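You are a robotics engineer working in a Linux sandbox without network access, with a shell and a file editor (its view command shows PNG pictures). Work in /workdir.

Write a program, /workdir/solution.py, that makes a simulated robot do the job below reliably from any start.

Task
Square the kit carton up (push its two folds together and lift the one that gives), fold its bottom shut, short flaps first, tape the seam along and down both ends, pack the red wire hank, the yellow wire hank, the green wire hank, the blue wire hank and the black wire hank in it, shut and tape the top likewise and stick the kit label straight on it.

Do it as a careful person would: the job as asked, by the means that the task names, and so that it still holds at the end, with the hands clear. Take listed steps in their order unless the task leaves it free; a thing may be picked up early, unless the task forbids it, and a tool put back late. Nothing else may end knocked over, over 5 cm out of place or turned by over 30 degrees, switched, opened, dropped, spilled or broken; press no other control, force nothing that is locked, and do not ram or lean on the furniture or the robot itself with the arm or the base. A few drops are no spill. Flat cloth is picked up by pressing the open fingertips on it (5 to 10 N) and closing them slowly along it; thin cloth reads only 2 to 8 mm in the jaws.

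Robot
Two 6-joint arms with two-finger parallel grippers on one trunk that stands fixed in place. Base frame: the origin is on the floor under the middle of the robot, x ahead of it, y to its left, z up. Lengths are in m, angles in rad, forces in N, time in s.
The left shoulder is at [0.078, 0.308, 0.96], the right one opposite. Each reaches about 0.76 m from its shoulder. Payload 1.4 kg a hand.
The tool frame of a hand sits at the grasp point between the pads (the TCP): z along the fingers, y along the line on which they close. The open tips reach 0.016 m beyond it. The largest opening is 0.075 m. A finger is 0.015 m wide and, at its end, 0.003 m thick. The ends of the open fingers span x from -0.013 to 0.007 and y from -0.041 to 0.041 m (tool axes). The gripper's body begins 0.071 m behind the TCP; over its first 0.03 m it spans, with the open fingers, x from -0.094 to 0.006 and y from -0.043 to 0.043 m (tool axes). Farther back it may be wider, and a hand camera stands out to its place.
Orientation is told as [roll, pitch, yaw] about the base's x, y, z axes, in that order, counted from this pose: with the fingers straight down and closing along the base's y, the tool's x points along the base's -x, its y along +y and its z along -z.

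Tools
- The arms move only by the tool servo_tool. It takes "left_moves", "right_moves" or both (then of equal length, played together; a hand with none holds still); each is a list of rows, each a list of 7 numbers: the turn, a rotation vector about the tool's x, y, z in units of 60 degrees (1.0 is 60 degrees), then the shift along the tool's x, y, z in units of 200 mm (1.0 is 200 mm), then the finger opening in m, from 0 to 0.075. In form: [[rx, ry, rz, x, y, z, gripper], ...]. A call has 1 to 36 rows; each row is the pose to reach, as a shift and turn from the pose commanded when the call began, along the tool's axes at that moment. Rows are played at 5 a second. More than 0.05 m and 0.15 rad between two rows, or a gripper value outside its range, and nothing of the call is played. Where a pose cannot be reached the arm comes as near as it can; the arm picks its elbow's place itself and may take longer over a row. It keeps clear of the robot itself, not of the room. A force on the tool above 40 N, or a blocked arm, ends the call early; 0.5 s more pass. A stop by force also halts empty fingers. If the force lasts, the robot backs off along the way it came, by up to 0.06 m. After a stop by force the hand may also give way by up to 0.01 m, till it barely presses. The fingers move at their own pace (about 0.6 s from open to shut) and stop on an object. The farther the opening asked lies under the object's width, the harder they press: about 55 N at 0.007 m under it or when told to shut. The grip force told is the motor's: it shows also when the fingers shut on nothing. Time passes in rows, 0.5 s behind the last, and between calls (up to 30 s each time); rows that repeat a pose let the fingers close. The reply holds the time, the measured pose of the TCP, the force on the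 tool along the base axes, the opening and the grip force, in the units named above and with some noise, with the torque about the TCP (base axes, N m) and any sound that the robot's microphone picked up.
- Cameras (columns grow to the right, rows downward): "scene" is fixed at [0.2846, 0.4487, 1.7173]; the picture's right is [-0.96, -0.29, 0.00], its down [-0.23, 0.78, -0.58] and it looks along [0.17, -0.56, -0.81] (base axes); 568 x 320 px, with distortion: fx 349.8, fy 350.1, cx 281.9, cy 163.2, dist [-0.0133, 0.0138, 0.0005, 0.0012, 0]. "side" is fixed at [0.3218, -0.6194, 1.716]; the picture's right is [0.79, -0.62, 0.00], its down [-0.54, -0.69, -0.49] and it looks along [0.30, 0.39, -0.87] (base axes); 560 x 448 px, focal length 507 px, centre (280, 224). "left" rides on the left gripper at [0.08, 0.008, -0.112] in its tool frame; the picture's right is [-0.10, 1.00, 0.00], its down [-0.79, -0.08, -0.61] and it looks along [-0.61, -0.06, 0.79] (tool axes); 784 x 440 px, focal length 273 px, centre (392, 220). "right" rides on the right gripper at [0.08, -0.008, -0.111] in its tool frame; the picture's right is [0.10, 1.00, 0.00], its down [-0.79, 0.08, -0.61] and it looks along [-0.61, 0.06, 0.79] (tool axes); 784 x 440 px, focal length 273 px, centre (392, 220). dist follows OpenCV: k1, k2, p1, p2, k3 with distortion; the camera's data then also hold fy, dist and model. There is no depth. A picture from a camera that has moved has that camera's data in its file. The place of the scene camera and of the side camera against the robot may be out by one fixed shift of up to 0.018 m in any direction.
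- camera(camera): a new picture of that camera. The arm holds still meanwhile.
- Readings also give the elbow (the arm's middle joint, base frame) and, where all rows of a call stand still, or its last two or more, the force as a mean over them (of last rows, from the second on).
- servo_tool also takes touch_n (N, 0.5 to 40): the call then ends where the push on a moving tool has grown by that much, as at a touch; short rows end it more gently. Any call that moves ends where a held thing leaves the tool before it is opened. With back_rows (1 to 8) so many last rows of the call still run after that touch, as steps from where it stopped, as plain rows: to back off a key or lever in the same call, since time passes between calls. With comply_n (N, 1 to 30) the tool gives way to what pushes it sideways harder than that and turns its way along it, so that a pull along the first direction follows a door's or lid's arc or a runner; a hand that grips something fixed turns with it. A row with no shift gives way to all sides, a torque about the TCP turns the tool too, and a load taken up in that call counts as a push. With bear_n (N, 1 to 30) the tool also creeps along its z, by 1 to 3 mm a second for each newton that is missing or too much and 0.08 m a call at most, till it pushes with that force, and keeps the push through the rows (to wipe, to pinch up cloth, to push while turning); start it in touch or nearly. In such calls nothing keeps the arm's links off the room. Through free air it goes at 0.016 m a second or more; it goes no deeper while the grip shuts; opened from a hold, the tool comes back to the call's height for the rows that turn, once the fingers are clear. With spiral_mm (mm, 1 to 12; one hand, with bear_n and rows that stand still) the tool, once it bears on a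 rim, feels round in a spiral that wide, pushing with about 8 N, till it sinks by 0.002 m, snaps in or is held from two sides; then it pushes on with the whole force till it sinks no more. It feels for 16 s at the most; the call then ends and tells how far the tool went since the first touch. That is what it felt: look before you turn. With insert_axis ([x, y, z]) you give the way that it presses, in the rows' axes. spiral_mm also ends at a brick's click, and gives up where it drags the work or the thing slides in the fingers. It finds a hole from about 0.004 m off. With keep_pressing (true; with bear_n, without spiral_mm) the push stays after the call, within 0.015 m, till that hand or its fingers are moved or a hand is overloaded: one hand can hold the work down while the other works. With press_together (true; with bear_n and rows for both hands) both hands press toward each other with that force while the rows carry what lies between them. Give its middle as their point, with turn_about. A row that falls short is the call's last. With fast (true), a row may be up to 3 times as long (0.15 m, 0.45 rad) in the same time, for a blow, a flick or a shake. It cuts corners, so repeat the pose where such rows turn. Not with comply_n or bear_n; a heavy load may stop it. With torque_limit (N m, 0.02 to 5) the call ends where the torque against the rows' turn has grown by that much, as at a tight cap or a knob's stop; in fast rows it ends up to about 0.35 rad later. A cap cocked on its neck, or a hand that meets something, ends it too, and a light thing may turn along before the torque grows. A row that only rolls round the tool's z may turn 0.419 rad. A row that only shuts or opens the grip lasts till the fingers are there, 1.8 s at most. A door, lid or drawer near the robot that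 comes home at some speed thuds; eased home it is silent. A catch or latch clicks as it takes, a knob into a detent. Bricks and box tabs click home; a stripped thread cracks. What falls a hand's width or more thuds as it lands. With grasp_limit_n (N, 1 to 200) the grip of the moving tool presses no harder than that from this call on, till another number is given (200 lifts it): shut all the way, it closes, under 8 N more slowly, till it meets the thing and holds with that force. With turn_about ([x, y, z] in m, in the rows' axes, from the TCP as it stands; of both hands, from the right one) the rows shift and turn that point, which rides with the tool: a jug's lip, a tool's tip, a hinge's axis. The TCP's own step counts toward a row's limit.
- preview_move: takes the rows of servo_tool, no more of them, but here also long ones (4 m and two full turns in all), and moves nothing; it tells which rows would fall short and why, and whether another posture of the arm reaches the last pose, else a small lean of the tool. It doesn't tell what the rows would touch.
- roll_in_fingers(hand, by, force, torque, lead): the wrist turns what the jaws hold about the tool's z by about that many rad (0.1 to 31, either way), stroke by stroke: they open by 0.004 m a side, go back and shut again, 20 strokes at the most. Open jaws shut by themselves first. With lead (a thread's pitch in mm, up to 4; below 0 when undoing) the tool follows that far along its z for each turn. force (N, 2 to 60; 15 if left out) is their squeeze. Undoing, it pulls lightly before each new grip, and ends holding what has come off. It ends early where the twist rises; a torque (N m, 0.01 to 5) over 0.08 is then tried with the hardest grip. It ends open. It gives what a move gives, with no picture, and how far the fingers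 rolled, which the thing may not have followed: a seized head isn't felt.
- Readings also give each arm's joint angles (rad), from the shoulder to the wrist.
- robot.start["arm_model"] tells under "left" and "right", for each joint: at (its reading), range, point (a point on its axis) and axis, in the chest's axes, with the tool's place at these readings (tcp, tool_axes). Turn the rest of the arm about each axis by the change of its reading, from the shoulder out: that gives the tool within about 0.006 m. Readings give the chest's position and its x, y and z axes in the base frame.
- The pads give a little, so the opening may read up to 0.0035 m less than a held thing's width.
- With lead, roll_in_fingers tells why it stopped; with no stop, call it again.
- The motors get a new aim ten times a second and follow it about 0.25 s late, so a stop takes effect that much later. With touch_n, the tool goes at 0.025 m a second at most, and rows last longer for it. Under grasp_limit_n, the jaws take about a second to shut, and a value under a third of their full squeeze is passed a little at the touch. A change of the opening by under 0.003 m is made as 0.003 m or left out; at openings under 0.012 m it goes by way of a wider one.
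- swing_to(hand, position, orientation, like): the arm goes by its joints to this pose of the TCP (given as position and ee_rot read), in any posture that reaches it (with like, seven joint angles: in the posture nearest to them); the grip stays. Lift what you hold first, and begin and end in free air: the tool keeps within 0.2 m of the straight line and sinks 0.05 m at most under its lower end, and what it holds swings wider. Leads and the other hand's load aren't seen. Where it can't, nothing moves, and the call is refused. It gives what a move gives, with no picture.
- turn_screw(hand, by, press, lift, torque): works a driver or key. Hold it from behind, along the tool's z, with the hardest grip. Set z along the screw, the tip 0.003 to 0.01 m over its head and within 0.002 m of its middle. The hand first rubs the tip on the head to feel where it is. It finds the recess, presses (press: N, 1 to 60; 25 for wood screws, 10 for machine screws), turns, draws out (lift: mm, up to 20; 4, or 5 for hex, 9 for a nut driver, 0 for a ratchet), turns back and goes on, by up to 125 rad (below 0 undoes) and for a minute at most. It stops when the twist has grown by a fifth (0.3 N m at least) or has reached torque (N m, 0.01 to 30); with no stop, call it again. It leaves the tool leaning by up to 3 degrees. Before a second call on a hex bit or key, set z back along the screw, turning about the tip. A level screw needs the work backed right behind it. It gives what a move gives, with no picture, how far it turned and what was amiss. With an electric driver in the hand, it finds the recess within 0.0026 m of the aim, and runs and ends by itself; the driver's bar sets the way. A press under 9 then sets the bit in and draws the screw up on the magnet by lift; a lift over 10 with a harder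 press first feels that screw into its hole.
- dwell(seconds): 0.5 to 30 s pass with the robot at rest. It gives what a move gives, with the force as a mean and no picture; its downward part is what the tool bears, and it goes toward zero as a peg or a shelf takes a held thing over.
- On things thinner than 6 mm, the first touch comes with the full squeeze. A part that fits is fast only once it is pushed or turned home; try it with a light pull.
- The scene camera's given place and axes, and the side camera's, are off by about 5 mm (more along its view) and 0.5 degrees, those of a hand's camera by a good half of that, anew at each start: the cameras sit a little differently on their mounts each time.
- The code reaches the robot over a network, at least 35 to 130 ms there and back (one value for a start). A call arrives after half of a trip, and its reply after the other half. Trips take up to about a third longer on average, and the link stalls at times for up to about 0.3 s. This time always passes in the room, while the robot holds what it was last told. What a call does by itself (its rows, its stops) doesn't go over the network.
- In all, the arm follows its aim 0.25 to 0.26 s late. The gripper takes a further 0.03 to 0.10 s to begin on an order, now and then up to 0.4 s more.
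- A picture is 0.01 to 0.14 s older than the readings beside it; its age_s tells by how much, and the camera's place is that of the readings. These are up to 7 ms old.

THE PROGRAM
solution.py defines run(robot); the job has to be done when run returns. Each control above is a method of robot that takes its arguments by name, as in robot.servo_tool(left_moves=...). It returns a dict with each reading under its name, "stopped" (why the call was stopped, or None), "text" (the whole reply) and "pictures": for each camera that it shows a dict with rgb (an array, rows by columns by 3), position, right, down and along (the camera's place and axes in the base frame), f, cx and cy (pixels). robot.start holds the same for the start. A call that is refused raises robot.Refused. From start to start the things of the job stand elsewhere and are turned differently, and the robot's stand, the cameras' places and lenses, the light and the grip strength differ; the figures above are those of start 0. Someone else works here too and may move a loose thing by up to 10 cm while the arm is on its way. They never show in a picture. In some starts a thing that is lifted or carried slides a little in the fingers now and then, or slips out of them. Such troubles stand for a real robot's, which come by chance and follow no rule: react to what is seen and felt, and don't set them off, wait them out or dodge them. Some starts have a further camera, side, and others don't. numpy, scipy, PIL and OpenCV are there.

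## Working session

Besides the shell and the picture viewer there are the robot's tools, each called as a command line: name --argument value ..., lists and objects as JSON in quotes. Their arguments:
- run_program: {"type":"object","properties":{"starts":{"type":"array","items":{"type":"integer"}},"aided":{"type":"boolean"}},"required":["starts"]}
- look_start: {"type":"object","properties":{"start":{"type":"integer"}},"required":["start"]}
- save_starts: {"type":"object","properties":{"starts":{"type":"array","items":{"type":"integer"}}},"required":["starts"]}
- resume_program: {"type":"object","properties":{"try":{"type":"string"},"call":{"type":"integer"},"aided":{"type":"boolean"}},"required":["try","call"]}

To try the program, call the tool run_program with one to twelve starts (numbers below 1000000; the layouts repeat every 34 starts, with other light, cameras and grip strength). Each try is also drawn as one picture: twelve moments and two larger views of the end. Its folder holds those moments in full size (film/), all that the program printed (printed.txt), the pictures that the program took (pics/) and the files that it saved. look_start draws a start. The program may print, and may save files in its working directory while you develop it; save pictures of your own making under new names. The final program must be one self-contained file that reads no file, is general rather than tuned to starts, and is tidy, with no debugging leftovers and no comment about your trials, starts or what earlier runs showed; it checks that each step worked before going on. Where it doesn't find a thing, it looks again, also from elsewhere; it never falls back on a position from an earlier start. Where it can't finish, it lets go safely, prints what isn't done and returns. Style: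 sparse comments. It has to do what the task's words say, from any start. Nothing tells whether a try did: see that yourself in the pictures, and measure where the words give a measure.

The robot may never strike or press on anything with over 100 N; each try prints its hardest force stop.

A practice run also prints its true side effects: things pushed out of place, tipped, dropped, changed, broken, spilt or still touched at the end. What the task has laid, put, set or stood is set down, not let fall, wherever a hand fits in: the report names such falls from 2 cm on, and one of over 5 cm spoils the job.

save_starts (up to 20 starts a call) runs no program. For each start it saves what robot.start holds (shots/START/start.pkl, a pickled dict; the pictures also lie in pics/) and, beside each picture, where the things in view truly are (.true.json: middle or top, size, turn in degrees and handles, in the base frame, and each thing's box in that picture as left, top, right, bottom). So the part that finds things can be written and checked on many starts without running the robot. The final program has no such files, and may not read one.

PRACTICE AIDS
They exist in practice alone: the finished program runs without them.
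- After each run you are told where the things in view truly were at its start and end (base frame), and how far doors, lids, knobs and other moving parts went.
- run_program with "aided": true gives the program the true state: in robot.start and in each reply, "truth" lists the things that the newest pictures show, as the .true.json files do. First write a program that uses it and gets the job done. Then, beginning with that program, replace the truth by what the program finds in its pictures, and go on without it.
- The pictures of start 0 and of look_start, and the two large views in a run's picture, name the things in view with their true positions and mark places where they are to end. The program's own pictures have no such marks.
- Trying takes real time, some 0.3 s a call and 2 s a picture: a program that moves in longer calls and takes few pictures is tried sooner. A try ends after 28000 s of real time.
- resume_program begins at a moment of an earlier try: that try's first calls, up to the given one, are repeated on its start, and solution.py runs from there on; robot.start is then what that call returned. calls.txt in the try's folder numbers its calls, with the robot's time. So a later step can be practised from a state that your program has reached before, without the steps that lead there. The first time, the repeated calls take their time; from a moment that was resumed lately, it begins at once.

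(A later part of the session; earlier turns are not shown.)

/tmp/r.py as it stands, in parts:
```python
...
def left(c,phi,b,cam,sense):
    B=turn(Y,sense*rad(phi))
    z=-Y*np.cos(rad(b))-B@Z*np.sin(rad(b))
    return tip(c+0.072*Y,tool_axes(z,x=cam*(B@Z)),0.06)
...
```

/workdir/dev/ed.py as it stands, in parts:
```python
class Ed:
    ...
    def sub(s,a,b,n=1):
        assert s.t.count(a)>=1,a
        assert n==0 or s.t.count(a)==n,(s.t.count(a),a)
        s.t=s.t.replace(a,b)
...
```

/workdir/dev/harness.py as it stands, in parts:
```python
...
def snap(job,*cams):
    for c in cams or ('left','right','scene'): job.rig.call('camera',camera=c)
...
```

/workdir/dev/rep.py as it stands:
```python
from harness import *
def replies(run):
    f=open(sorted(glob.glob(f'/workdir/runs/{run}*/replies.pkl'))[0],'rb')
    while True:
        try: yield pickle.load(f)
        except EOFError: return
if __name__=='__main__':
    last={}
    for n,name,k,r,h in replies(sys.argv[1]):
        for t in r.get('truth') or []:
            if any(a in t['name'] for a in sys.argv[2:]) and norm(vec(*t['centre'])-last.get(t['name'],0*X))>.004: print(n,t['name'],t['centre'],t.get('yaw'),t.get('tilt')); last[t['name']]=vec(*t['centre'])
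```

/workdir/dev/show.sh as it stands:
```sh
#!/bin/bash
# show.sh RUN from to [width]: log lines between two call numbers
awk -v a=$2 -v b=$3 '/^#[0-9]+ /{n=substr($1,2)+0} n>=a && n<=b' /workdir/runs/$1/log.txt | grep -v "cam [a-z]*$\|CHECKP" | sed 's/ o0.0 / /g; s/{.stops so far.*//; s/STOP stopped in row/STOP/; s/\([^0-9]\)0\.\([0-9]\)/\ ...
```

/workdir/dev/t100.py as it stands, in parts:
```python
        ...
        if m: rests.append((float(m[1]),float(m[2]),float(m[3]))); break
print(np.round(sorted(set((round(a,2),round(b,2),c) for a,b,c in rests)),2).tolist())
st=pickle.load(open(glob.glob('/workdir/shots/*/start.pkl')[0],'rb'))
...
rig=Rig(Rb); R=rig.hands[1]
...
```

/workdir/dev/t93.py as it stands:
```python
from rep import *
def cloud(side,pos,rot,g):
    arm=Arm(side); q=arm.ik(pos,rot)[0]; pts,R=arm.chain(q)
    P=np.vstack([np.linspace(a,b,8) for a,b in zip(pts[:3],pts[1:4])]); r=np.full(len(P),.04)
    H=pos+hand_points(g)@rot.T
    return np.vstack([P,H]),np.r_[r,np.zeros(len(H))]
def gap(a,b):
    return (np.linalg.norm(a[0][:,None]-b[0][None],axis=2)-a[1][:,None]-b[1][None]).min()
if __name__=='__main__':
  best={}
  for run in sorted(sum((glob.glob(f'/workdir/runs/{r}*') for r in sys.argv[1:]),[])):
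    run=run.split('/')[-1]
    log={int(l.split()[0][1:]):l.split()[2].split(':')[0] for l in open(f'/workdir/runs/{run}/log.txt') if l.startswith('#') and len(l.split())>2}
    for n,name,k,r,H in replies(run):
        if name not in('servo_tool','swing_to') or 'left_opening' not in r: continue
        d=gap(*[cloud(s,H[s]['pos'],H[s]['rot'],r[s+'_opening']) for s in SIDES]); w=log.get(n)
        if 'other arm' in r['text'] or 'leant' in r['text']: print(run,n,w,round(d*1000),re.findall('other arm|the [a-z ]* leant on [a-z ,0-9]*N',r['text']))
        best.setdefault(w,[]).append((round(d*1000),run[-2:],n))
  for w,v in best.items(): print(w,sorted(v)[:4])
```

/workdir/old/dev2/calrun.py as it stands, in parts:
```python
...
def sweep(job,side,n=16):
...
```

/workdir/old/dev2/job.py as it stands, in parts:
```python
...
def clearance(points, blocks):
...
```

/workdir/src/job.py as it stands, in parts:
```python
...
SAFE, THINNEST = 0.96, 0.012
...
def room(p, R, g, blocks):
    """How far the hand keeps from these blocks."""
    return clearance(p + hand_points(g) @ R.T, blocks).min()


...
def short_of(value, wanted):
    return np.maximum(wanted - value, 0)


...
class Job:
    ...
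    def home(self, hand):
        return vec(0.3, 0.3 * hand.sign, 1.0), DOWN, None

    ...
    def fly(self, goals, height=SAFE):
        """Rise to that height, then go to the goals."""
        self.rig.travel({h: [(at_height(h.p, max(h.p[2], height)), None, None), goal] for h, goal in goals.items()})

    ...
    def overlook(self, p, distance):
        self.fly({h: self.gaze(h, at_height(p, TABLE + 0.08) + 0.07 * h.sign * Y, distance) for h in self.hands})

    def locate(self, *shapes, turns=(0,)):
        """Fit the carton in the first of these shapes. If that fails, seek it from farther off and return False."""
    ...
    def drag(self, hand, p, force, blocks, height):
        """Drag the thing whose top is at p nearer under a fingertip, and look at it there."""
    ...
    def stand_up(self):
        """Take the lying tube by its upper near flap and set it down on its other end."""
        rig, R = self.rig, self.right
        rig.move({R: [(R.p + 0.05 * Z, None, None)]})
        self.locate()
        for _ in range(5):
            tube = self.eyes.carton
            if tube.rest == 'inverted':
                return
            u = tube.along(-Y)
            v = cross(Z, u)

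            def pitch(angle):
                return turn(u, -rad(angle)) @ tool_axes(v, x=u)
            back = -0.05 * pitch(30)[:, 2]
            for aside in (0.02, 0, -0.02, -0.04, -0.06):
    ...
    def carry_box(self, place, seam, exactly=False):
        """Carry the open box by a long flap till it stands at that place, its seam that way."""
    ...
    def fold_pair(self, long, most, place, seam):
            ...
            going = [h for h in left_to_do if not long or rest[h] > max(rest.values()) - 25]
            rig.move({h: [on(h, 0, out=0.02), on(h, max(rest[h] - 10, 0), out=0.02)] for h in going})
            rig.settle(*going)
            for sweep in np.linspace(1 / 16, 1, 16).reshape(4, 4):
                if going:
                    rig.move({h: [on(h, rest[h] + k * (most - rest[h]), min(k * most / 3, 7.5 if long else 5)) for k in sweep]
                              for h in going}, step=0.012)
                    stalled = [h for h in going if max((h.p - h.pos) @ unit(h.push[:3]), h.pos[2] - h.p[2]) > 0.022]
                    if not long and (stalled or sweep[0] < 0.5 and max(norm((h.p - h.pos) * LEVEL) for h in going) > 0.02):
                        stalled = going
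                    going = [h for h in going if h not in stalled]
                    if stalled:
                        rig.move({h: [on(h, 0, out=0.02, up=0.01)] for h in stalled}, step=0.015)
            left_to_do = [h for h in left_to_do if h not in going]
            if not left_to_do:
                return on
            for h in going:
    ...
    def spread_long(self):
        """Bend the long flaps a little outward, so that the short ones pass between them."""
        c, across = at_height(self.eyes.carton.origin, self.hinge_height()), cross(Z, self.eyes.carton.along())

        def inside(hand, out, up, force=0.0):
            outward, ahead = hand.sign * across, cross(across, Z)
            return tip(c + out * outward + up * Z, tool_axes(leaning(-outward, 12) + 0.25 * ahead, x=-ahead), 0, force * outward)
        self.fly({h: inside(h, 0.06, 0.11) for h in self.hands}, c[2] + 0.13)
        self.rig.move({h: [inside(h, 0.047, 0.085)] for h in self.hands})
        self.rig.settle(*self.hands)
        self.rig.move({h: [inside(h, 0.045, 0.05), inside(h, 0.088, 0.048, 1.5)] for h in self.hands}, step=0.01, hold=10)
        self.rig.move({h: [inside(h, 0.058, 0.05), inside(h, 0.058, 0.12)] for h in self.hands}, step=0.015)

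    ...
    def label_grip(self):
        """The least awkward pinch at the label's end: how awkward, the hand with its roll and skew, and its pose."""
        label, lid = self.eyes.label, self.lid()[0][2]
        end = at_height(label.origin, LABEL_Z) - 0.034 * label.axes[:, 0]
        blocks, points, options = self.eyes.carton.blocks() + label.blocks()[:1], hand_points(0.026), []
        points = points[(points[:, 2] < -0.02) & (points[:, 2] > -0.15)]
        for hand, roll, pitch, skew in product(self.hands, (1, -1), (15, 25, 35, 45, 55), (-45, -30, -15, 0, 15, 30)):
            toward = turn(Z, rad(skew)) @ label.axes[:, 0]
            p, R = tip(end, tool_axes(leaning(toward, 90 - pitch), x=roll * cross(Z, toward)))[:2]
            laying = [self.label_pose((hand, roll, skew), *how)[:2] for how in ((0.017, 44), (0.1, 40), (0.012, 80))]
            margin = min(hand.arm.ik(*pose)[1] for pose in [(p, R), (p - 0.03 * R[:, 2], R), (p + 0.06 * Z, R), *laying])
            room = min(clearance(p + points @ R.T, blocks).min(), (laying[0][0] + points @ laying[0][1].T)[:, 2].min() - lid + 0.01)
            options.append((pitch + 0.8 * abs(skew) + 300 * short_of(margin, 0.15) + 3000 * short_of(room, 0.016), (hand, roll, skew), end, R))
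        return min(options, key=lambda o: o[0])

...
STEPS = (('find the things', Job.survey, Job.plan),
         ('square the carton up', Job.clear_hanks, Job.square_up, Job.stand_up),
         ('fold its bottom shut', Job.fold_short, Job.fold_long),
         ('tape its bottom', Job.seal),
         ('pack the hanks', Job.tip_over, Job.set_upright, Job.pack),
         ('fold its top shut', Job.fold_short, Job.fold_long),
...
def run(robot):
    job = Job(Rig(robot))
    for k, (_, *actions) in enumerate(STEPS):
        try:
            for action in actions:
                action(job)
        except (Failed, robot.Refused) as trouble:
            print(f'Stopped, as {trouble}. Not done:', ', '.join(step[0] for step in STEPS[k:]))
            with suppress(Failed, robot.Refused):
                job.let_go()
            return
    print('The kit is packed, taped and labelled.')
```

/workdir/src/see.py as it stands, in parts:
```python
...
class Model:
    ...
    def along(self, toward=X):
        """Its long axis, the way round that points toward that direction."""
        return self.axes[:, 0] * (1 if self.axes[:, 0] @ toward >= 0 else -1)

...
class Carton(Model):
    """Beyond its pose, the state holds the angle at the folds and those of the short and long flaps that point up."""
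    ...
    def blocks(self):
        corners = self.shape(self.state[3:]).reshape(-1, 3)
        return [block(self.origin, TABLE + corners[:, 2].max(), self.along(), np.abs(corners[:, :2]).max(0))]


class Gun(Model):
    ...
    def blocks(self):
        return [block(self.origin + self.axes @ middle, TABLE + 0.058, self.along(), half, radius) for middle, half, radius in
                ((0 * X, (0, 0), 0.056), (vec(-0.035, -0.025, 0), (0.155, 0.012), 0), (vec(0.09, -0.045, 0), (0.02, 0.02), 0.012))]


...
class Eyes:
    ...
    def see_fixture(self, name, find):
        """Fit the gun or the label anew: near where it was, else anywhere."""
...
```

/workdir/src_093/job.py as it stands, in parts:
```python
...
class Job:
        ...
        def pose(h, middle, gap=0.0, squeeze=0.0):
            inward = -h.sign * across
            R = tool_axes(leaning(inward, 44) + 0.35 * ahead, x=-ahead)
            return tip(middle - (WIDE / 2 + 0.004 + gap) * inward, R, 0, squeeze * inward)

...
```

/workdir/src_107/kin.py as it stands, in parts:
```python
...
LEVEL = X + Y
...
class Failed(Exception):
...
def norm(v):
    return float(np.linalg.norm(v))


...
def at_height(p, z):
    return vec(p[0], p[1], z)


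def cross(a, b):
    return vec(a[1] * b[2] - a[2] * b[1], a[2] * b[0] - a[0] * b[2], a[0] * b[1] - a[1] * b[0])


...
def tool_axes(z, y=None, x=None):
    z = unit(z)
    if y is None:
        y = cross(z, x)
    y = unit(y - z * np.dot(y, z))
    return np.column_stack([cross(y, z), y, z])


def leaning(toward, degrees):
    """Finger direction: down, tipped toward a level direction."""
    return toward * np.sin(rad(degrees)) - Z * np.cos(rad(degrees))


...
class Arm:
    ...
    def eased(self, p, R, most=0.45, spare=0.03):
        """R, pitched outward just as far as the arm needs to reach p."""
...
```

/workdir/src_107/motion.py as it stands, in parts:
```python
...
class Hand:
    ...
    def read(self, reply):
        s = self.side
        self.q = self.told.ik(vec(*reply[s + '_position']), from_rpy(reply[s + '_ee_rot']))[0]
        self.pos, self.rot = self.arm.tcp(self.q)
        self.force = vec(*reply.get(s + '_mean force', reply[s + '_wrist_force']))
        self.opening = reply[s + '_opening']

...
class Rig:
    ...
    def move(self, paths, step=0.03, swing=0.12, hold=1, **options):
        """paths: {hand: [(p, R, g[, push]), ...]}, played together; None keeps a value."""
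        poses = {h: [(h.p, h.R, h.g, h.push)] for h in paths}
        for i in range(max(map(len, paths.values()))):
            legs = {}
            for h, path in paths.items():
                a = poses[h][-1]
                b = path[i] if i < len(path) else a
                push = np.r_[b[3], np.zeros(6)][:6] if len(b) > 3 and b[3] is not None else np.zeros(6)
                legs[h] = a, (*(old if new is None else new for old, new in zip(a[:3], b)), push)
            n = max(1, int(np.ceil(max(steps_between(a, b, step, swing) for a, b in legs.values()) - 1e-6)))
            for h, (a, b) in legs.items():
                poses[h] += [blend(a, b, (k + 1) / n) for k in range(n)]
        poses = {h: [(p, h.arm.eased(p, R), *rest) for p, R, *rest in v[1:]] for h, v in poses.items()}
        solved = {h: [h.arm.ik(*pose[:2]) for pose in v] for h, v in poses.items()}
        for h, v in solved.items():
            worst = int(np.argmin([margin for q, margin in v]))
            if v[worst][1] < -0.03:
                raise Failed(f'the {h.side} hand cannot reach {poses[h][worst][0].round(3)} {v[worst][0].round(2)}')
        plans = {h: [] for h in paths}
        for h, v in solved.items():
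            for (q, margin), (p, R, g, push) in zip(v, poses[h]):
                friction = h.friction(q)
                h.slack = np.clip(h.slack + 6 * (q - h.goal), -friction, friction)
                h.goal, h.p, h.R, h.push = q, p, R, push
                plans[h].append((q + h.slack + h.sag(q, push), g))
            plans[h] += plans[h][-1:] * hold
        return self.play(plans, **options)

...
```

```bash
cd /workdir/dev; cat > e111.py <<'E'
from ed import Ed
with Ed('job.py') as e:
    e.sub("(stalled or sweep[0] < 0.5 and max(norm((h.p - h.pos) * LEVEL) for h in going) > 0.02)","(stalled or max(norm((h.p - h.pos) * LEVEL) for h in going) > 0.022)")
    e.sub("            room = min(clearance(p + points","            free = min(clearance(p + points")
    e.sub("3000 * short_of(room, 0.016)","3000 * short_of(free, 0.016)")
    e.sub("""    for k, (_, *actions) in enumerate(STEPS):""","""    for k, (name, *actions) in enumerate(STEPS):""")
    e.sub("""            return
    print('The kit is packed, taped and labelled.')""","""            return
        print('Done:', name)""")
with Ed('motion.py') as e:
    e.sub("""            worst = int(np.argmin([margin for q, margin in v]))
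            if v[worst][1] < -0.03:
                raise Failed(f'the {h.side} hand cannot reach {poses[h][worst][0].round(3)} {v[worst][0].round(2)}')
""","""            for (_, margin), pose in zip(v, poses[h]):
                if margin < -0.03:
                    raise Failed(f'the {h.side} hand cannot reach {pose[0].round(2)}')
""")
E
python e111.py
cat > build.py <<'E'
import re
HEAD='''"""Makes up the kit carton with two soft arms: squares it, folds and tapes its bottom, packs it, tapes its top and labels it."""
from contextlib import suppress
from copy import deepcopy as copy
from itertools import product

import cv2
import numpy as np
from scipy.spatial.transform import Rotation
'''
TITLES={'kin':'Geometry and the arms\' kinematics','motion':'Motion','see':'Vision','job':'The job'}
out=HEAD
for name,title in TITLES.items():
    lines=open(f'/workdir/src/{name}.py').read().split('\n')
    keep=[l for l in lines if not re.match(r'(from \S+ import|import )',l) and not (re.match(r'\s+print\(',l) and 'Stopped, as' not in l and "'Done:'" not in l)]
    out+=f'\n\n# ---- {title}\n\n'+'\n'.join(keep).strip('\n')+'\n'
open('/workdir/solution.py','w').write(out)
E
grep -hn "^from\|^import" ../src/*.py; python build.py; cd ..; python -c "import solution"; wc solution.py; grep -n "#" solution.py | cut -c1-160; awk 'length>150' solution.py | wc -l; sed -n 1,125p src/kin.py; tail -38 solution.py
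```

```text
1:from contextlib import suppress
2:from itertools import product
3:from see import *
1:import cv2
2:import numpy as np
3:from scipy.spatial.transform import Rotation
1:from kin import *
1:from copy import deepcopy as copy
2:from motion import *
  2103  13131 105692 solution.py
11:# ---- Geometry and the arms' kinematics
174:# ---- Motion
369:# ---- Vision
511:        # in the hand's shadow, yellow wire and card look alike
997:# ---- The job
1682:                # jaws that come down askew turn the gun part of the way toward their own lean
6
import cv2
import numpy as np
from scipy.spatial.transform import Rotation

X, Y, Z = np.eye(3)
LEVEL = X + Y
DOWN = np.diag([-1.0, 1.0, -1.0])
TABLE = 0.74
rad = np.radians


class Failed(Exception):
    pass


def vec(*a):
    return np.array(a, float)


def norm(v):
    return float(np.linalg.norm(v))


def unit(v):
    return np.asarray(v, float) / (norm(v) + 1e-12)


def wrap(a, period=2 * np.pi):
    return (a + period / 2) % period - period / 2


def az(angle):
    return vec(np.cos(angle), np.sin(angle), 0)


def heading(v):
    return float(np.arctan2(v[1], v[0]))


def at_height(p, z):
    return vec(p[0], p[1], z)


def cross(a, b):
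    return vec(a[1] * b[2] - a[2] * b[1], a[2] * b[0] - a[0] * b[2], a[0] * b[1] - a[1] * b[0])


def exp_rot(rv):
    return cv2.Rodrigues(np.asarray(rv, float))[0]


def log_rot(R):
    return Rotation.from_matrix(R).as_rotvec()


def turn(axis, angle):
    return exp_rot(unit(axis) * angle)


def from_rpy(rpy):
    return Rotation.from_euler('xyz', rpy).as_matrix() @ DOWN


def to_rpy(R):
    return Rotation.from_matrix(R @ DOWN).as_euler('xyz')


def tool_axes(z, y=None, x=None):
    z = unit(z)
    if y is None:
        y = cross(z, x)
    y = unit(y - z * np.dot(y, z))
    return np.column_stack([cross(y, z), y, z])


def leaning(toward, degrees):
    """Finger direction: down, tipped toward a level direction."""
    return toward * np.sin(rad(degrees)) - Z * np.cos(rad(degrees))


SIDES = {'left': 1, 'right': -1}
UPPER, FORE, FORE_BEND, WRIST = 0.264, 0.25224, 0.24017, 0.074
WRIST_TO_TCP = vec(0.044, 0.0, 0.1663)
Q_LOW = vec(-2.58, -1.536, 0.035, -1.536, -1.536, -2.06)
Q_HIGH = vec(2.58, 2.059, 3.054, 1.536, 1.536, 2.06)
FLEX = vec(0, 0.027, 0, 0.055, 0.08, 0)


def levers(q):
    """The lever of the hand's weight about each joint."""
    pitch = q[1] + q[2] + q[3]
    wrist = (WRIST + 0.06 * np.cos(q[4])) * np.sin(pitch) + 0.012 * np.cos(pitch)
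    elbow = wrist + FORE * np.sin(q[1] + q[2] - FORE_BEND)
    return vec(0, elbow + UPPER * np.sin(q[1]), elbow, wrist, 0.06 * np.sin(q[4]) * np.cos(pitch), 0)


class Arm:
    """Kinematics in the motors' angles: as read, or with errors (six joint offsets and a shift) as they truly are."""

    def __init__(self, side, errors=None):
        self.base, self.offset, self.flex = vec(0.06, 0.3 * SIDES[side], 0.96), np.zeros(6), 0
        if errors is not None:
            self.offset, self.flex = errors[:6] - 0.25 * FLEX * np.eye(6)[1], FLEX
            self.base = self.base + errors[6:] + errors[3] * vec(0.24, 0, -0.044) + errors[4] * 0.13 * Y

    def true(self, q):
        return q + self.offset + self.flex * levers(q)

    def chain(self, q):
        """Shoulder, elbow, two wrist points, the TCP and the tool's axes."""
        q = self.true(q)
        out = az(q[0])
        pts = [self.base + 0.02 * out]
        pitch = q[1] + q[2] + q[3]
        for length, a in ((UPPER, q[1]), (FORE, q[1] + q[2] - FORE_BEND), (WRIST, pitch)):
            pts.append(pts[-1] + length * (np.sin(a) * out + np.cos(a) * Z))
        R = exp_rot(Z * q[0]) @ exp_rot(Y * pitch) @ exp_rot(X * q[4]) @ exp_rot(Z * q[5])
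        return pts + [pts[-1] + R @ WRIST_TO_TCP], R

    def tcp(self, q):
        pts, R = self.chain(q)
        return pts[4], R

    def ik(self, p, R):
        """Joint angles and their least distance from a limit (below 0: out of reach)."""

    def finish(self):
        self.fly({h: self.home(h) for h in self.hands})

    def let_go(self):
        """Put down what the hands hold and draw them clear."""
        if self.right.weight:
            self.put_gun_back()
        for hand in self.hands:
            if hand.g == 0 and hand.opening > THINNEST:
                self.rig.go(hand, at_height(hand.p, TABLE + 0.025), step=0.01, touch_n=8)
            self.rig.go(hand, g=max(hand.g, min(hand.opening + 0.02, OPEN)), hold=3)
        self.finish()


STEPS = (('find the things', Job.survey, Job.plan),
         ('square the carton up', Job.clear_hanks, Job.square_up, Job.stand_up),
         ('fold its bottom shut', Job.fold_short, Job.fold_long),
         ('tape its bottom', Job.seal),
         ('pack the hanks', Job.tip_over, Job.set_upright, Job.pack),
         ('fold its top shut', Job.fold_short, Job.fold_long),
         ('tape its top', Job.seal),
         ('stick the label on', Job.stick_label),
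         ('leave the tape gun in its place', Job.return_gun, Job.finish))


def run(robot):
    job = Job(Rig(robot))
    for k, (name, *actions) in enumerate(STEPS):
        try:
            for action in actions:
                action(job)
        except (Failed, robot.Refused) as trouble:
            print(f'Stopped, as {trouble}. Not done:', ', '.join(step[0] for step in STEPS[k:]))
            with suppress(Failed, robot.Refused):
                job.let_go()
            return
        print('Done:', name)
```

```bash
cd /workdir/dev; cat > t103.py <<'E'
exec(open('t100.py').read().split("rng=")[0].replace("print(np.round","(np.round"))
from t93 import cloud,gap
L,R=rig.hands
for rest,c0,ang in (('upright',(.41,-.1),-50),('upright',(.39,-.1),-45),('upright',(.42,-.17),-55),('upright',(.43,-.06),-42),('inverted',(.4,-.13),89),('inverted',(.4,-.13),-89),('inverted',(.4,-.13),-45),('inverted',(.4,-.13),0)):
    box=Carton(rest,vec(*c0,0),rad(ang)); c=at_height(box.origin,TABLE+HIGH+(FLAP-.003)*(rest=='inverted')); across=cross(Z,box.along())
    def inside(hand,out,up):
        outward, ahead = hand.sign * across, cross(across, Z)
        return tip(c + out * outward + up * Z, tool_axes(leaning(-outward, 12) + 0.25 * ahead, x=-ahead), 0)
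    o=[]
    for out,up in ((.06,.11),(.045,.05),(.088,.048)):
        P={h:inside(h,out,up) for h in (L,R)}
        E={h:h.arm.eased(*P[h][:2]) for h in P}
        o+=[gap(*[cloud(h.side,P[h][0],E[h],0) for h in (L,R)])]+[h.arm.ik(P[h][0],E[h])[1] for h in P]+[min(room(P[h][0],E[h],0,TRUNK) for h in P)]
    print(rest,c0,ang,np.round(o,3))
E
python t103.py | tail -8
```

```text
upright (0.41, -0.1) -50 [0.07  0.047 0.575 0.183 0.04  0.038 0.701 0.141 0.125 0.036 0.733 0.118]
upright (0.39, -0.1) -45 [0.07  0.051 0.594 0.173 0.04  0.074 0.779 0.126 0.126 0.033 0.825 0.109]
upright (0.42, -0.17) -55 [0.069 0.059 0.599 0.189 0.045 0.068 0.809 0.151 0.124 0.067 0.817 0.125]
upright (0.43, -0.06) -42 [0.07  0.055 0.575 0.192 0.04  0.048 0.789 0.151 0.126 0.062 0.838 0.131]
inverted (0.4, -0.13) 89 [-0.02  -0.599  0.049  0.196  0.001 -0.572  0.06   0.194 -0.013 -0.651  0.041  0.151]
inverted (0.4, -0.13) -89 [ 0.027 -0.385 -0.136  0.202  0.023 -0.076 -0.107  0.198  0.041 -0.301 -0.197  0.159]
inverted (0.4, -0.13) -45 [0.075 0.038 0.341 0.211 0.044 0.066 0.576 0.189 0.126 0.038 0.586 0.17 ]
inverted (0.4, -0.13) 0 [0.073 0.046 0.315 0.172 0.04  0.121 0.56  0.157 0.126 0.337 0.554 0.145]
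```

```bash
cd /workdir/dev; cat > e112.py <<'E'
from ed import Ed
with Ed('job.py') as e:
    e.sub('''pass between them."""
        c, across''','''pass between them."""
        self.carry_box(self.berth, -self.left.arm.outward(self.berth))
        c, across''')
E
python e112.py; cd ..; cat > /tmp/x.py <<'E'
def lab(job):
    E,R=job.eyes,job.right
    job.fly({job.left:job.home(job.left)})
    job.gun_rest=copy(E.gun); snap(job,'scene'); print(T(job.rig,'gun'))
    job.drag(R, at_height(E.gun.origin, TABLE + 0.054), 12, E.carton.blocks(), SAFE)
    E.see_fixture('gun', E.find_gun); job.gun_fell=True; print(T(job.rig,'gun'))
def lab2(job):
    snap(job,'scene'); job.spread_long(); job.overlook(job.eyes.carton.origin,.27); job.locate()
E
cat /tmp/x.py | dev/mk.sh s "'survey','plan',lab,'clear_hanks','square_up','stand_up',lab2,'fold_short','return_gun','finish'" -
```

```text
(no output)
```

run_program --starts '[111,113,115]' --aided true

```text
start 111: the program ran to its end; ended at 375 s after 281 calls; force stops 0; side effects: tape gun is still touched; picture: runs/109_start111/film.png
truly, at the start (base frame, m): kit carton middle [0.485, -0.114, 0.742], turned -86.0 degrees; wire hank middle [0.388, 0.039, 0.753], turned 70.0 degrees; kit carton inside top [0.446, -0.116, 0.813], turned -86.0 degrees; wire hank middle [0.381, 0.135, 0.753], turned -161.0 degrees; wire hank middle [0.443, 0.31, 0.753], turned -176.0 degrees; wire hank middle [0.486, 0.184, 0.753], turned -25.0 degrees; wire hank middle [0.549, 0.293, 0.753], turned 98.0 degrees; kit label middle [0.596, 0.096, 0.815], turned -114.0 degrees; kit carton left bottom flap middle [0.406, -0.089, 0.748], turned to 0.0 degrees (shut 90.0, open 0.0); kit carton front bottom flap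 middle [0.404, -0.119, 0.742], turned to 0.0 degrees (shut 90.0, open 0.0); kit carton left wall middle [0.483, -0.084, 0.748], turned to 2.0 degrees (shut 90.0, open 0.0); kit carton back bottom flap middle [0.413, -0.259, 0.751], turned to 0.0 degrees (shut 90.0, open 0.0); kit carton back wall middle [0.494, -0.254, 0.751], turned to 178.0 degrees (shut 90.0, open 0.0); kit carton left top flap middle [0.561, -0.079, 0.748], turned to 0.0 degrees (shut 90.0, open 0.0); kit carton front top flap middle [0.567, -0.109, 0.742], turned to 0.0 degrees (shut 90.0, open 0.0); tote middle [0.518, 0.697, 0.782], turned -90.0 degrees
truly, at the end (base frame, m): kit carton middle [0.329, -0.129, 0.856], turned -89.0 degrees; wire hank middle [0.455, 0.122, 0.753], turned 115.0 degrees; kit carton inside top [0.401, -0.129, 0.896], turned -89.0 degrees; wire hank middle [0.381, 0.135, 0.753], turned -161.0 degrees; wire hank middle [0.443, 0.31, 0.753], turned -176.0 degrees; wire hank middle [0.486, 0.184, 0.753], turned -25.0 degrees; wire hank middle [0.549, 0.293, 0.753], turned 98.0 degrees; kit label middle [0.596, 0.096, 0.815], turned -114.0 degrees; red tape gun middle [0.419, -0.459, 0.973], turned 8.0 degrees; kit carton front bottom flap middle [0.328, -0.129, 0.938], turned to -1.2 degrees (shut 90.0, open 0.0); kit carton left bottom flap middle [0.4, -0.063, 0.897], turned to 91.9 degrees (shut 90.0, open 0.0); kit carton left wall middle [0.4, -0.027, 0.856], turned to 89.5 degrees (shut 90.0, open 0.0); kit carton back bottom flap middle [0.475, -0.129, 0.938], turned to -3.1 degrees (shut 90.0, open 0.0); kit carton right wall middle [0.402, -0.231, 0.856], turned to 89.5 degrees (shut 90.0, open 0.0); kit carton left top flap middle [0.4, -0.027, 0.779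], turned to 0.0 degrees (shut 90.0, open 0.0); kit carton right bottom flap middle [0.402, -0.195, 0.897], turned to 91.8 degrees (shut 90.0, open 0.0)
truly, parts that move: kit carton left bottom flap turns from 90 (shut) to 0 (open) degrees: 0 at the start, 0 to 154.7 on the way, 91.9 at the end; kit carton front bottom flap turns from 90 (shut) to 0 (open) degrees: 0 at the start, -10 to 0.3 on the way, -1.2 at the end; kit carton left wall turns from 90 (shut) to 0 (open) degrees: 2 at the start, 2 to 135 on the way, 89.5 at the end; kit carton back bottom flap turns from 90 (shut) to 0 (open) degrees: 0 at the start, -23.2 to 5.6 on the way, -3.1 at the end; kit carton back wall turns from 90 (shut) to 0 (open) degrees: 178 at the start, 45 to 178 on the way, 90.5 at the end; kit carton left top flap turns from 90 (shut) to 0 (open) degrees: 0 at the start, 0 to 0 on the way, 0 at the end; kit carton front top flap turns from 90 (shut) to 0 (open) degrees: 0 at the start, 0 to 1.8 on the way, 0.7 at the end; kit carton back top flap turns from 90 (shut) to 0 (open) degrees: 0 at the start, 0 to 1.7 on the way, 1.1 at the end
FAILED Failed('the right hand cannot reach [ 0.33 -0.09  1.08]')

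start 113: the program ran to its end; ended at 283 s after 194 calls; force stops 0; side effects: tape gun is still touched; picture: runs/109_start113/film.png
truly, at the start (base frame, m): kit carton middle [0.339, -0.17, 0.742], turned -100.0 degrees; wire hank middle [0.238, 0.292, 0.753], turned -2.0 degrees; kit carton inside top [0.3, -0.163, 0.813], turned -100.0 degrees; wire hank middle [0.356, 0.126, 0.753], turned -64.0 degrees; wire hank middle [0.347, 0.23, 0.753], turned -142.0 degrees; wire hank middle [0.342, -0.015, 0.753], turned 88.0 degrees; wire hank middle [0.518, 0.207, 0.753], turned 62.0 degrees; kit label middle [0.538, 0.046, 0.815], turned -98.0 degrees; kit carton left wall middle [0.345, -0.14, 0.748], turned to 2.0 degrees (shut 90.0, open 0.0); kit carton left bottom flap middle [0.268, -0.127, 0.748], turned to 0.0 degrees (shut 90.0, open 0.0); kit carton front bottom flap middle [0.259, -0.156, 0.742], turned to 0.0 degrees (shut 90.0, open 0.0); kit carton left top flap middle [0.421, -0.154, 0.748], turned to 0.0 degrees (shut 90.0, open 0.0); kit carton front top flap middle [0.419, -0.184, 0.742], turned to 0.0 degrees (shut 90.0, open 0.0); kit carton back wall middle [0.315, -0.308, 0.751], turned to 178.0 degrees (shut 90.0, open 0.0); kit carton back bottom flap middle [0.235, -0.294, 0.751], turned to 0.0 degrees (shut 90.0, open 0.0); kit carton back top flap middle [0.395, -0.322, 0.751], turned to 0.0 degrees (shut 90.0, open 0.0)
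truly, at the end (base frame, m): kit carton middle [0.329, -0.129, 0.856], turned -91.0 degrees; wire hank middle [0.238, 0.292, 0.753], turned -2.0 degrees; kit carton inside top [0.401, -0.13, 0.896], turned -91.0 degrees; wire hank middle [0.356, 0.126, 0.753], turned -64.0 degrees; wire hank middle [0.347, 0.23, 0.753], turned -142.0 degrees; wire hank middle [0.295, 0.05, 0.753], turned 74.0 degrees; wire hank middle [0.518, 0.207, 0.753], turned 62.0 degrees; kit label middle [0.538, 0.046, 0.815], turned -98.0 degrees; red tape gun middle [0.338, -0.528, 0.973], turned 9.0 degrees; kit carton front bottom flap middle [0.328, -0.129, 0.938], turned to -1.0 degrees (shut 90.0, open 0.0); kit carton left bottom flap middle [0.4, -0.066, 0.893], turned to 98.8 degrees (shut 90.0, open 0.0); kit carton left wall middle [0.402, -0.031, 0.856], turned to 87.2 degrees (shut 90.0, open 0.0); kit carton back bottom flap middle [0.473, -0.137, 0.938], turned to -1.8 degrees (shut 90.0, open 0.0); kit carton left top flap middle [0.402, -0.031, 0.779], turned to 0.0 degrees (shut 90.0, open 0.0); kit carton right bottom flap middle [0.401, -0.2, 0.892], turned to 99.5 degrees (shut 90.0, open 0.0); kit carton back wall middle [0.472, -0.137, 0.856], turned to 92.8 degrees (shut 90.0, open 0.0)
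truly, parts that move: kit carton left wall turns from 90 (shut) to 0 (open) degrees: 2 at the start, 2 to 96.2 on the way, 87.2 at the end; kit carton left bottom flap turns from 90 (shut) to 0 (open) degrees: 0 at the start, 0 to 156.1 on the way, 98.8 at the end; kit carton front bottom flap turns from 90 (shut) to 0 (open) degrees: 0 at the start, -9.5 to 1 on the way, -1 at the end; kit carton left top flap turns from 90 (shut) to 0 (open) degrees: 0 at the start, 0 to 0 on the way, 0 at the end; kit carton front top flap turns from 90 (shut) to 0 (open) degrees: 0 at the start, 0 to 1.6 on the way, 1.5 at the end; kit carton back wall turns from 90 (shut) to 0 (open) degrees: 178 at the start, 45 to 178 on the way, 92.8 at the end; kit carton back bottom flap turns from 90 (shut) to 0 (open) degrees: 0 at the start, -21.9 to 4.5 on the way, -1.8 at the end; kit carton back top flap turns from 90 (shut) to 0 (open) degrees: 0 at the start, 0 to 3.6 on the way, 1 at the end
FAILED Failed('the right hand cannot reach [ 0.35 -0.12  1.08]')

start 115: the program ran to its end; ended at 167 s after 157 calls; force stops 0; side effects: none; picture: runs/109_start115/film.png
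truly, at the start (base frame, m): kit carton middle [0.473, -0.212, 0.742], turned -104.0 degrees; wire hank middle [0.496, -0.023, 0.753], turned -3.0 degrees; kit carton inside top [0.434, -0.203, 0.813], turned -104.0 degrees; wire hank middle [0.397, 0.005, 0.753], turned -28.0 degrees; wire hank middle [0.441, 0.198, 0.753], turned -26.0 degrees; wire hank middle [0.55, 0.064, 0.753], turned 172.0 degrees; wire hank middle [0.66, -0.106, 0.753], turned -174.0 degrees; kit label middle [0.645, 0.016, 0.815], turned -63.0 degrees; kit carton front bottom flap middle [0.394, -0.193, 0.742], turned to 0.0 degrees (shut 90.0, open 0.0); kit carton left bottom flap middle [0.404, -0.165, 0.748], turned to 0.0 degrees (shut 90.0, open 0.0); kit carton back bottom flap middle [0.361, -0.329, 0.751], turned to 0.0 degrees (shut 90.0, open 0.0); kit carton left wall middle [0.48, -0.183, 0.748], turned to 2.0 degrees (shut 90.0, open 0.0); kit carton right bottom flap middle [0.358, -0.36, 0.744], turned to -0.0 degrees (shut 90.0, open 0.0); kit carton back wall middle [0.44, -0.348, 0.751], turned to 178.0 degrees (shut 90.0, open 0.0); kit carton right wall middle [0.433, -0.378, 0.744], turned to 2.0 degrees (shut 90.0, open 0.0); kit carton left top flap middle [0.555, -0.201, 0.748], turned to 0.0 degrees (shut 90.0, open 0.0)
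truly, at the end (base frame, m): kit carton middle [0.473, -0.212, 0.742], turned -104.0 degrees; wire hank middle [0.479, 0.112, 0.753], turned -39.0 degrees; kit carton inside top [0.434, -0.203, 0.813], turned -104.0 degrees; wire hank middle [0.397, 0.121, 0.753], turned -59.0 degrees; wire hank middle [0.441, 0.198, 0.753], turned -26.0 degrees; wire hank middle [0.55, 0.064, 0.753], turned 172.0 degrees; wire hank middle [0.66, -0.106, 0.753], turned -174.0 degrees; kit label middle [0.645, 0.016, 0.815], turned -63.0 degrees; label feeder middle [0.679, 0.034, 0.777], turned -63.0 degrees; kit carton left top flap middle [0.555, -0.201, 0.748], turned to 0.0 degrees (shut 90.0, open 0.0); kit carton front top flap middle [0.552, -0.231, 0.742], turned to 0.0 degrees (shut 90.0, open 0.0); kit carton left wall middle [0.48, -0.183, 0.748], turned to 2.0 degrees (shut 90.0, open 0.0); kit carton left bottom flap middle [0.404, -0.165, 0.748], turned to 0.0 degrees (shut 90.0, open 0.0); kit carton front bottom flap middle [0.394, -0.193, 0.742], turned to 0.0 degrees (shut 90.0, open 0.0); kit carton back top flap middle [0.519, -0.367, 0.751], turned to 0.0 degrees (shut 90.0, open 0.0); carton leaflet middle [0.888, -0.331, 0.873], turned -91.0 degrees
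truly, parts that move: kit carton front bottom flap turns from 90 (shut) to 0 (open) degrees: 0 at the start, 0 to 0 on the way, 0 at the end; kit carton left bottom flap turns from 90 (shut) to 0 (open) degrees: 0 at the start, 0 to 0 on the way, 0 at the end; kit carton back bottom flap turns from 90 (shut) to 0 (open) degrees: 0 at the start, 0 to 0 on the way, 0 at the end; kit carton left wall turns from 90 (shut) to 0 (open) degrees: 2 at the start, 2 to 2 on the way, 2 at the end; kit carton right bottom flap turns from 90 (shut) to 0 (open) degrees: -0 at the start, -0 to -0 on the way, -0 at the end; kit carton back wall turns from 90 (shut) to 0 (open) degrees: 178 at the start, 178 to 178 on the way, 178 at the end; kit carton right wall turns from 90 (shut) to 0 (open) degrees: 2 at the start, 2 to 2 on the way, 2 at the end; kit carton left top flap turns from 90 (shut) to 0 (open) degrees: 0 at the start, 0 to 0 on the way, 0 at the end
FAILED Failed('the black hank cannot be gripped')
```

```bash
cd /workdir/dev; ./show.sh 109_start115 18 100 190 | grep -v "^Carton" | cut -c1-190 | head -90
```

```text
survey .7
Gun  [ .603 -.642] [6] 124 [.01 .09]
Label  [.645 .018] [27] 148 [.05 .01]
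== plan
plan [ .45 -.23  .74] [ .4  -.13  .74] [ .41 -.1   .74] [ .46 -.13  .74]
== lab
#19 fly:117  L[.3 .3 1 ] F[-7 2 -4] e[0 0 0][0 0 1]
[]
#21 fly:117  R[.542 -.606 .961] F[-5 3 2] e[2 -1 1][0 0 0]
#22 land:354  R[.6 -.638 .816] F[-10 6 3] e[1 4 -7][0 1 0]
#23 land:357  R[.604 -.642 .808] F[-10 7 5] e[5 1 6][-1 -1 0]
#24 drag:228  R[.53 -.599 .808] F[2 -2 -0] e[8 -4 11][-1 -2 1] STOP 14 (right hand): blocked 
#25 drag:229  R[.529 -.599 .873] F[-2 1 -4] e[-1 0 5][0 0 0]
#26 fly:117  R[.452 -.546 .969] F[-0 1 -6] e[-1 3 -5][1 1 0]
#27 fly:117 swing_to R[.454 -.547 .969] F[8 -4 4] e[1 2 -5][1 1 0]
Gun  [ .531 -.606] [15] 48 [.01 .1 ]
[{'name': 'red tape gun', 'centre': [.498, -.622, .769], 'size': [.307, .125, .058], 'yaw': 12.0, 'tilt': 0, 'foot_top_z': [.74, .798], 'handles': [[.41, -.658, .769]]}]
== clear_hanks
#32 fly:117  L[.389 -.002 .867] F[-11 10 -2] o.0751 e[-2 -4 -3][0 0 -1]
#33 fly:117 swing_to L[.39 -.001 .868] F[4 -4 1] o.0751 e[-1 -2 -2][0 0 0]
#34 take_hank:248  L[.387 .001 .828] F[-1 -1 4] o.0751 e[-4 -1 -3][0 0 0]
#35 take_hank:249  L[.388 .001 .827] F[-13 9 -0] o.0751 e[-3 0 -4][0 1 0]
#36 take_hank:249  L[.394 .001 .834] F[1 -3 -4] o.0751 e[3 0 3][0 -1 0]
hank moved [.001 .001 .001]
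end [(array([.394, .043]), .76, array([-.007,  1   ]), array([.012, 0   ]), -.008)] .028
#38 take_hank:259  L[.391 .004 .787] F[0 -1 3] o.0751 e[-1 1 -4][0 0 0]
#39 take_hank:260  L[.391 .005 .788] F[-12 10 1] o.0751 e[-1 2 -3][0 0 0]
#40 take_hank:260  L[.393 .002 .792] F[0 -2 -4] o.0751 e[2 -1 1][0 0 0]
#41 take_hank:261  L[.391 .003 .758] F[0 -1 3] o.0751 e[0 0 -3][0 0 0]
#42 take_hank:262  L[.391 .002 .758] F[0 -1 4] o.0459 e[0 0 -3][0 0 1]
#43 take_hank:264  L[.395 -0 .805] F[-1 -0 -3] o.0459 e[3 -3 4][-1 -1 1]
#44 fly:117  L[.388 .123 .867] F[8 -6 -1] o.0455 e[-1 1 -3][0 0 0]
#45 park:295  L[.387 .124 .788] F[0 -1 3] o.0455 e[-2 1 -3][0 0 -1]
#46 park:296  L[.39 .123 .79 ] F[-1 0 -4] o.0455 e[1 0 -1][0 0 0]
#47 park:297  L[.388 .124 .762] F[-1 -0 3] o.0455 e[-1 1 -1][0 0 0]
#48 park:299  L[.388 .124 .761] F[-1 0 3] o.0747 e[-1 1 -2][0 0 0]
#49 park:300  L[.391 .123 .834] F[-1 0 -5] o.0747 e[2 0 3][0 0 0]
parked yellow [.39  .12  .751] [.388 .12  .751]
#51 fly:117  L[.491 -.022 .867] F[-13 12 -1] o.0747 e[-1 1 -3][0 0 0]
#52 take_hank:248  L[.49 -.021 .824] F[-0 1 3] o.0747 e[-3 2 -7][0 1 0]
#53 take_hank:249  L[.492 -.021 .829] F[1 0 -6] o.0747 e[0 2 -3][0 0 0]
#54 take_hank:249  L[.495 -.023 .835] F[3 -0 -3] o.0747 e[3 -1 3][0 0 0]
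hank moved [-.001  0     .001]
end [(array([.525, .003]), .76, array([.761, .649]), array([.012, 0   ]), -.008)] .012
#56 fly:117  L[.493 -.024 .87 ] F[-10 10 -1] o.0747 e[3 0 0][0 0 0]
#57 take_hank:248  L[.488 -.02 .835] F[-4 5 -3] o.0747 e[-2 4 4][0 1 1]
#58 take_hank:249  L[.494 -.029 .831] F[-12 12 0] o.0747 e[3 -5 0][0 -1 0]
#59 take_hank:249  L[.49 -.021 .83 ] F[4 -6 -2] o.0747 e[0 3 -1][1 0 0]
hank moved [.003 0    0   ]
#61 take_hank:259  L[.491 -.023 .786] F[-2 -0 3] o.0747 e[-2 1 -5][1 0 0]
#62 take_hank:260  L[.496 -.027 .792] F[10 -9 -3] o.0747 e[3 -2 0][-1 -1 0]
#63 take_hank:260  L[.497 -.027 .793] F[6 -6 -3] o.0747 e[3 -3 2][-1 -1 0]
#64 take_hank:261  L[.489 -.022 .759] F[1 -3 6] o.0744 e[-4 2 -3][1 1 -1]
#65 take_hank:262  L[.492 -.024 .758] F[0 -2 5] o.0525 e[-2 0 -3][0 0 -1]
#66 take_hank:264  L[.495 -.026 .807] F[-1 -0 -4] o.0525 e[1 -1 6][-1 0 -1]
#67 fly:117  L[.477 .115 .867] F[15 -7 0] o.0525 e[0 3 -3][0 1 0]
#68 park:295  L[.474 .114 .782] F[2 -0 2] o.0525 e[-4 3 -9][1 1 0]
#69 park:296  L[.482 .111 .788] F[3 -1 -4] o.0525 e[5 -1 -3][0 0 0]
#70 park:296  L[.483 .108 .796] F[14 -6 -2] o.0525 e[6 -3 5][-1 -1 0]
#71 park:297  L[.473 .112 .763] F[2 -0 5] o.0522 e[-4 1 0][0 1 0]
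#72 park:299  L[.477 .111 .759] F[0 0 4] o.0751 e[-1 0 -4][0 0 0]
#73 park:300  L[.478 .111 .835] F[-1 1 -4] o.0751 e[1 0 4][0 0 0]
parked red [.48  .11  .751] [.476 .112 .751]
#75 fly:117  L[.297 .301 .999] F[6 -3 3] o.0751 e[7 1 -1][0 -2 0]
#76 fly:117  R[.649 -.109 .854] F[-16 -4 -0] o.0751 e[-13 0 -16][-1 3 1]
#77 take_hank:248  R[.66 -.106 .821] F[-1 -1 4] o.0751 e[-1 3 -9][0 0 1]
#78 take_hank:249  R[.662 -.108 .827] F[-3 0 -5] o.0751 e[0 0 -3][0 1 0]
#79 take_hank:249  R[.664 -.108 .837] F[15 5 -2] o.0751 e[2 1 7][0 0 0]
#85 fly:117  R[.661 -.106 .868] F[-16 -4 0] o.0751 e[-2 1 -2][0 0 0]
#86 take_hank:248  R[.662 -.105 .824] F[3 0 4] o.0751 e[-2 1 -6][0 0 0]
#87 take_hank:249  R[.662 -.108 .824] F[-14 -3 0] o.0751 e[-1 -2 -7][0 0 0]
#88 take_hank:249  R[.663 -.107 .831] F[5 2 -4] o.0751 e[0 -1 1][0 0 1]
#94 fly:117  R[.664 -.105 .865] F[-5 -1 -4] o.0751 e[1 1 -5][0 0 1]
#95 take_hank:248  R[.657 -.107 .829] F[-18 -4 0] o.0751 e[-6 -1 -2][0 1 1]
#96 take_hank:249  R[.662 -.106 .829] F[-22 -6 -0] o.0751 e[-2 0 -1][0 0 0]
```

```bash
cd /workdir/dev; for s in 111 113; do grep "tape gun" ../runs/109_start$s/log.txt | cut -c1-130; grep " spread_long\| drag" ../runs/109_start$s/log.txt | cut -c1-220; done; ./show.sh 107_start115 62 92 170 | grep -v "^Carton"
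```

```text
[{'name': 'red tape gun', 'centre': [0.489, -0.437, 0.769], 'size': [0.307, 0.125, 0.058], 'yaw': 13.0, 'tilt': 0, 'foot_top_z': [
[{'name': 'red tape gun', 'centre': [0.407, -0.419, 0.769], 'size': [0.307, 0.125, 0.058], 'yaw': 15.0, 'tilt': 0, 'foot_top_z': [
#24 t51.5 drag:228  R[0.441 -0.405 0.809] F[1. -0. 1.] o0.0 e[9 -2 12][0 -3 0] STOP stopped in row 13 (right hand): the arm was blocked (hand on something outside); the commanded pose is now the measured one {'stopped in
#25 t52.7 drag:229  R[0.443 -0.405 0.868] F[-1. -1. -5.] o0.0 e[2 0 -1][0 0 0]
#219 t300.5 spread_long:588  L[0.443 -0.052 0.995] F[-0. 2. 3.] o0.0 e[0 0 -3][0 0 1] R[0.369 -0.12 0.997] F[1. -0. 5.] o0.0 e[0 0 -1][0 0 0]
#220 t301.5 spread_long:589  L[0.444 -0.052 0.995] F[-3. 5. -0.] o0.0 e[2 0 -3][0 0 0]
#221 t302.5 spread_long:589  L[0.444 -0.051 1.003] F[8. -5. 0.] o0.0 e[1 1 4][0 -1 0]  | FTF=2
#222 t306.9 spread_long:590  L[0.464 -0.029 0.959] F[3. -7. -0.] o0.0 e[-9 -4 -3][0 2 -1] R[0.349 -0.141 0.966] F[7. 8. 4.] o0.0 e[10 7 5][2 -3 0]  | FBF=-10 KBF=-14 LW=92 RW=92 C[0.344, -0.128, 0.856] yaw-62.0 tilt90
#223 t309.3 spread_long:591  L[0.451 -0.042 1.03 ] F[1. -1. -2.] o0.0 e[1 2 -4][0 1 1] R[0.362 -0.129 1.033] F[-6. -6. -7.] o0.0 e[1 -1 0][0 0 0]  | FBF=-2 KBF=-4 C[0.346, -0.127, 0.856] yaw-63.0 tilt90
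[{'name': 'red tape gun', 'centre': [0.337, -0.522, 0.769], 'size': [0.307, 0.125, 0.058], 'yaw': 9.0, 'tilt': 0, 'foot_top_z': [0
#24 t50.0 drag:228  R[0.371 -0.506 0.808] F[0. -0. 2.] o0.0 e[9 -4 11][-1 -2 0] STOP stopped in row 13 (right hand): the arm was blocked (hand on something outside); the commanded pose is now the measured one {'stopped i
#25 t51.3 drag:229  R[0.374 -0.508 0.873] F[0. 0. -2.] o0.0 e[3 -2 5][0 0 0]
#134 t207.5 spread_long:588  L[0.435 -0.059 1.004] F[10. -7. 6.] o0.0 e[0 -1 5][0 0 0] R[0.357 -0.121 0.999] F[1. -0. 4.] o0.0 e[1 -1 0][0 0 0]
#135 t208.5 spread_long:589  L[0.434 -0.058 0.99 ] F[14. -12. 6.] o0.0 e[-2 0 -9][1 1 0]
#136 t209.6 spread_long:589  L[0.436 -0.06 0.998] F[-11. 9. -5.] o0.0 e[0 -2 -1][0 0 0]
#137 t214.1 spread_long:590  L[0.463 -0.043 0.966] F[-13. 4. -2.] o0.0 e[-5 -10 5][-2 0 -1] R[0.333 -0.139 0.965] F[7. 7. 4.] o0.0 e[8 6 4][1 -2 0]  | FBF=-10 KBF=-16 LW=87 RW=87 C[0.331, -0.134, 0.856] yaw-57.0 tilt90
#138 t216.6 spread_long:591  L[0.446 -0.051 1.028] F[-11. 8. -7.] o0.0 e[2 0 -5][0 1 0] R[0.349 -0.126 1.034] F[-5. -6. -6.] o0.0 e[1 1 0][0 0 0]  | FBF=-2 KBF=-5 C[0.335, -0.13, 0.856] yaw-59.0 tilt90
#62 take_hank:248  R[.659 -.109 .826] F[-1 0 -6] o.0747 e[-3 1 -5][0 0 0]
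hank moved [-.003 -.008  .003]
end [(array([ .632, -.085]), .76, array([-.69 ,  .723]), array([.012, 0   ]), -.008)] .01
#64 fly:116  R[.662 -.116 .872] F[16 3 -0] o.0747 e[3 1 3][0 -1 0]
#65 take_hank:247  R[.658 -.117 .819] F[-1 -1 4] o.0747 e[-1 0 -12][0 1 0]
#66 take_hank:248  R[.655 -.117 .818] F[13 3 -4] o.0747 e[-4 -1 -12][-1 2 0]
#67 take_hank:248  R[.66 -.116 .839] F[16 5 -1] o.0747 e[1 1 9][0 -1 0]
#73 fly:116  R[.665 -.107 .865] F[-16 -7 -1] o.0747 e[1 1 -5][0 0 0]
#74 take_hank:247  R[.662 -.109 .821] F[-7 -3 2] o.0747 e[-1 -1 -9][0 1 0]
#75 take_hank:248  R[.656 -.11 .818] F[2 -1 -5] o.0747 e[-7 -2 -13][-1 2 0]
#76 take_hank:248  R[.661 -.109 .827] F[5 2 -4] o.0747 e[-3 -1 -3][0 1 0]
hank moved [-.005 -.005  0   ]
#78 take_hank:258  R[.654 -.114 .78 ] F[-4 -1 3] o.0747 e[-4 -1 -10][0 1 0]
#79 take_hank:259  R[.658 -.113 .786] F[-0 0 -5] o.0747 e[0 0 -4][0 0 0]
#80 take_hank:259  R[.66 -.112 .794] F[13 4 -4] o.0747 e[2 1 4][0 0 0]
#81 take_hank:260  R[.656 -.112 .754] F[-3 -1 4] o.0747 e[-2 0 -6][0 1 0]
#82 take_hank:261  R[.656 -.112 .754] F[-7 -2 5] o.0451 e[-2 1 -6][1 1 0]
#83 take_hank:263  R[.66 -.112 .806] F[1 2 -5] o.0451 e[1 1 5][1 0 0]
#84 fly:116  L[.29 .47 1 ] F[-8 -6 -6] o.0751 e[0 0 0][0 0 2]
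#85 fly:116  R[.357 .149 .865] F[-9 -12 -2] o.0451 e[-3 2 -5][0 0 0]
#86 park:294  R[.356 .146 .781] F[0 2 3] o.0451 e[-5 -1 -10][-1 1 1]
#87 park:295  R[.359 .147 .783] F[7 11 -3] o.0451 e[-2 0 -8][-1 0 0]
#88 park:295  R[.36 .145 .791] F[8 10 -4] o.0451 e[0 -2 0][0 0 0]
#89 park:296  R[.362 .15 .769] F[2 3 7] o.0451 e[2 3 5][0 0 0]
#90 park:298  R[.361 .147 .761] F[-0 0 4] o.0751 e[0 0 -2][0 0 0]
#91 park:299  R[.363 .146 .835] F[-3 -4 -4] o.0751 e[2 -1 4][0 0 -1]
parked black [.36  .15  .751] [.359 .163 .751]
== square_up
```

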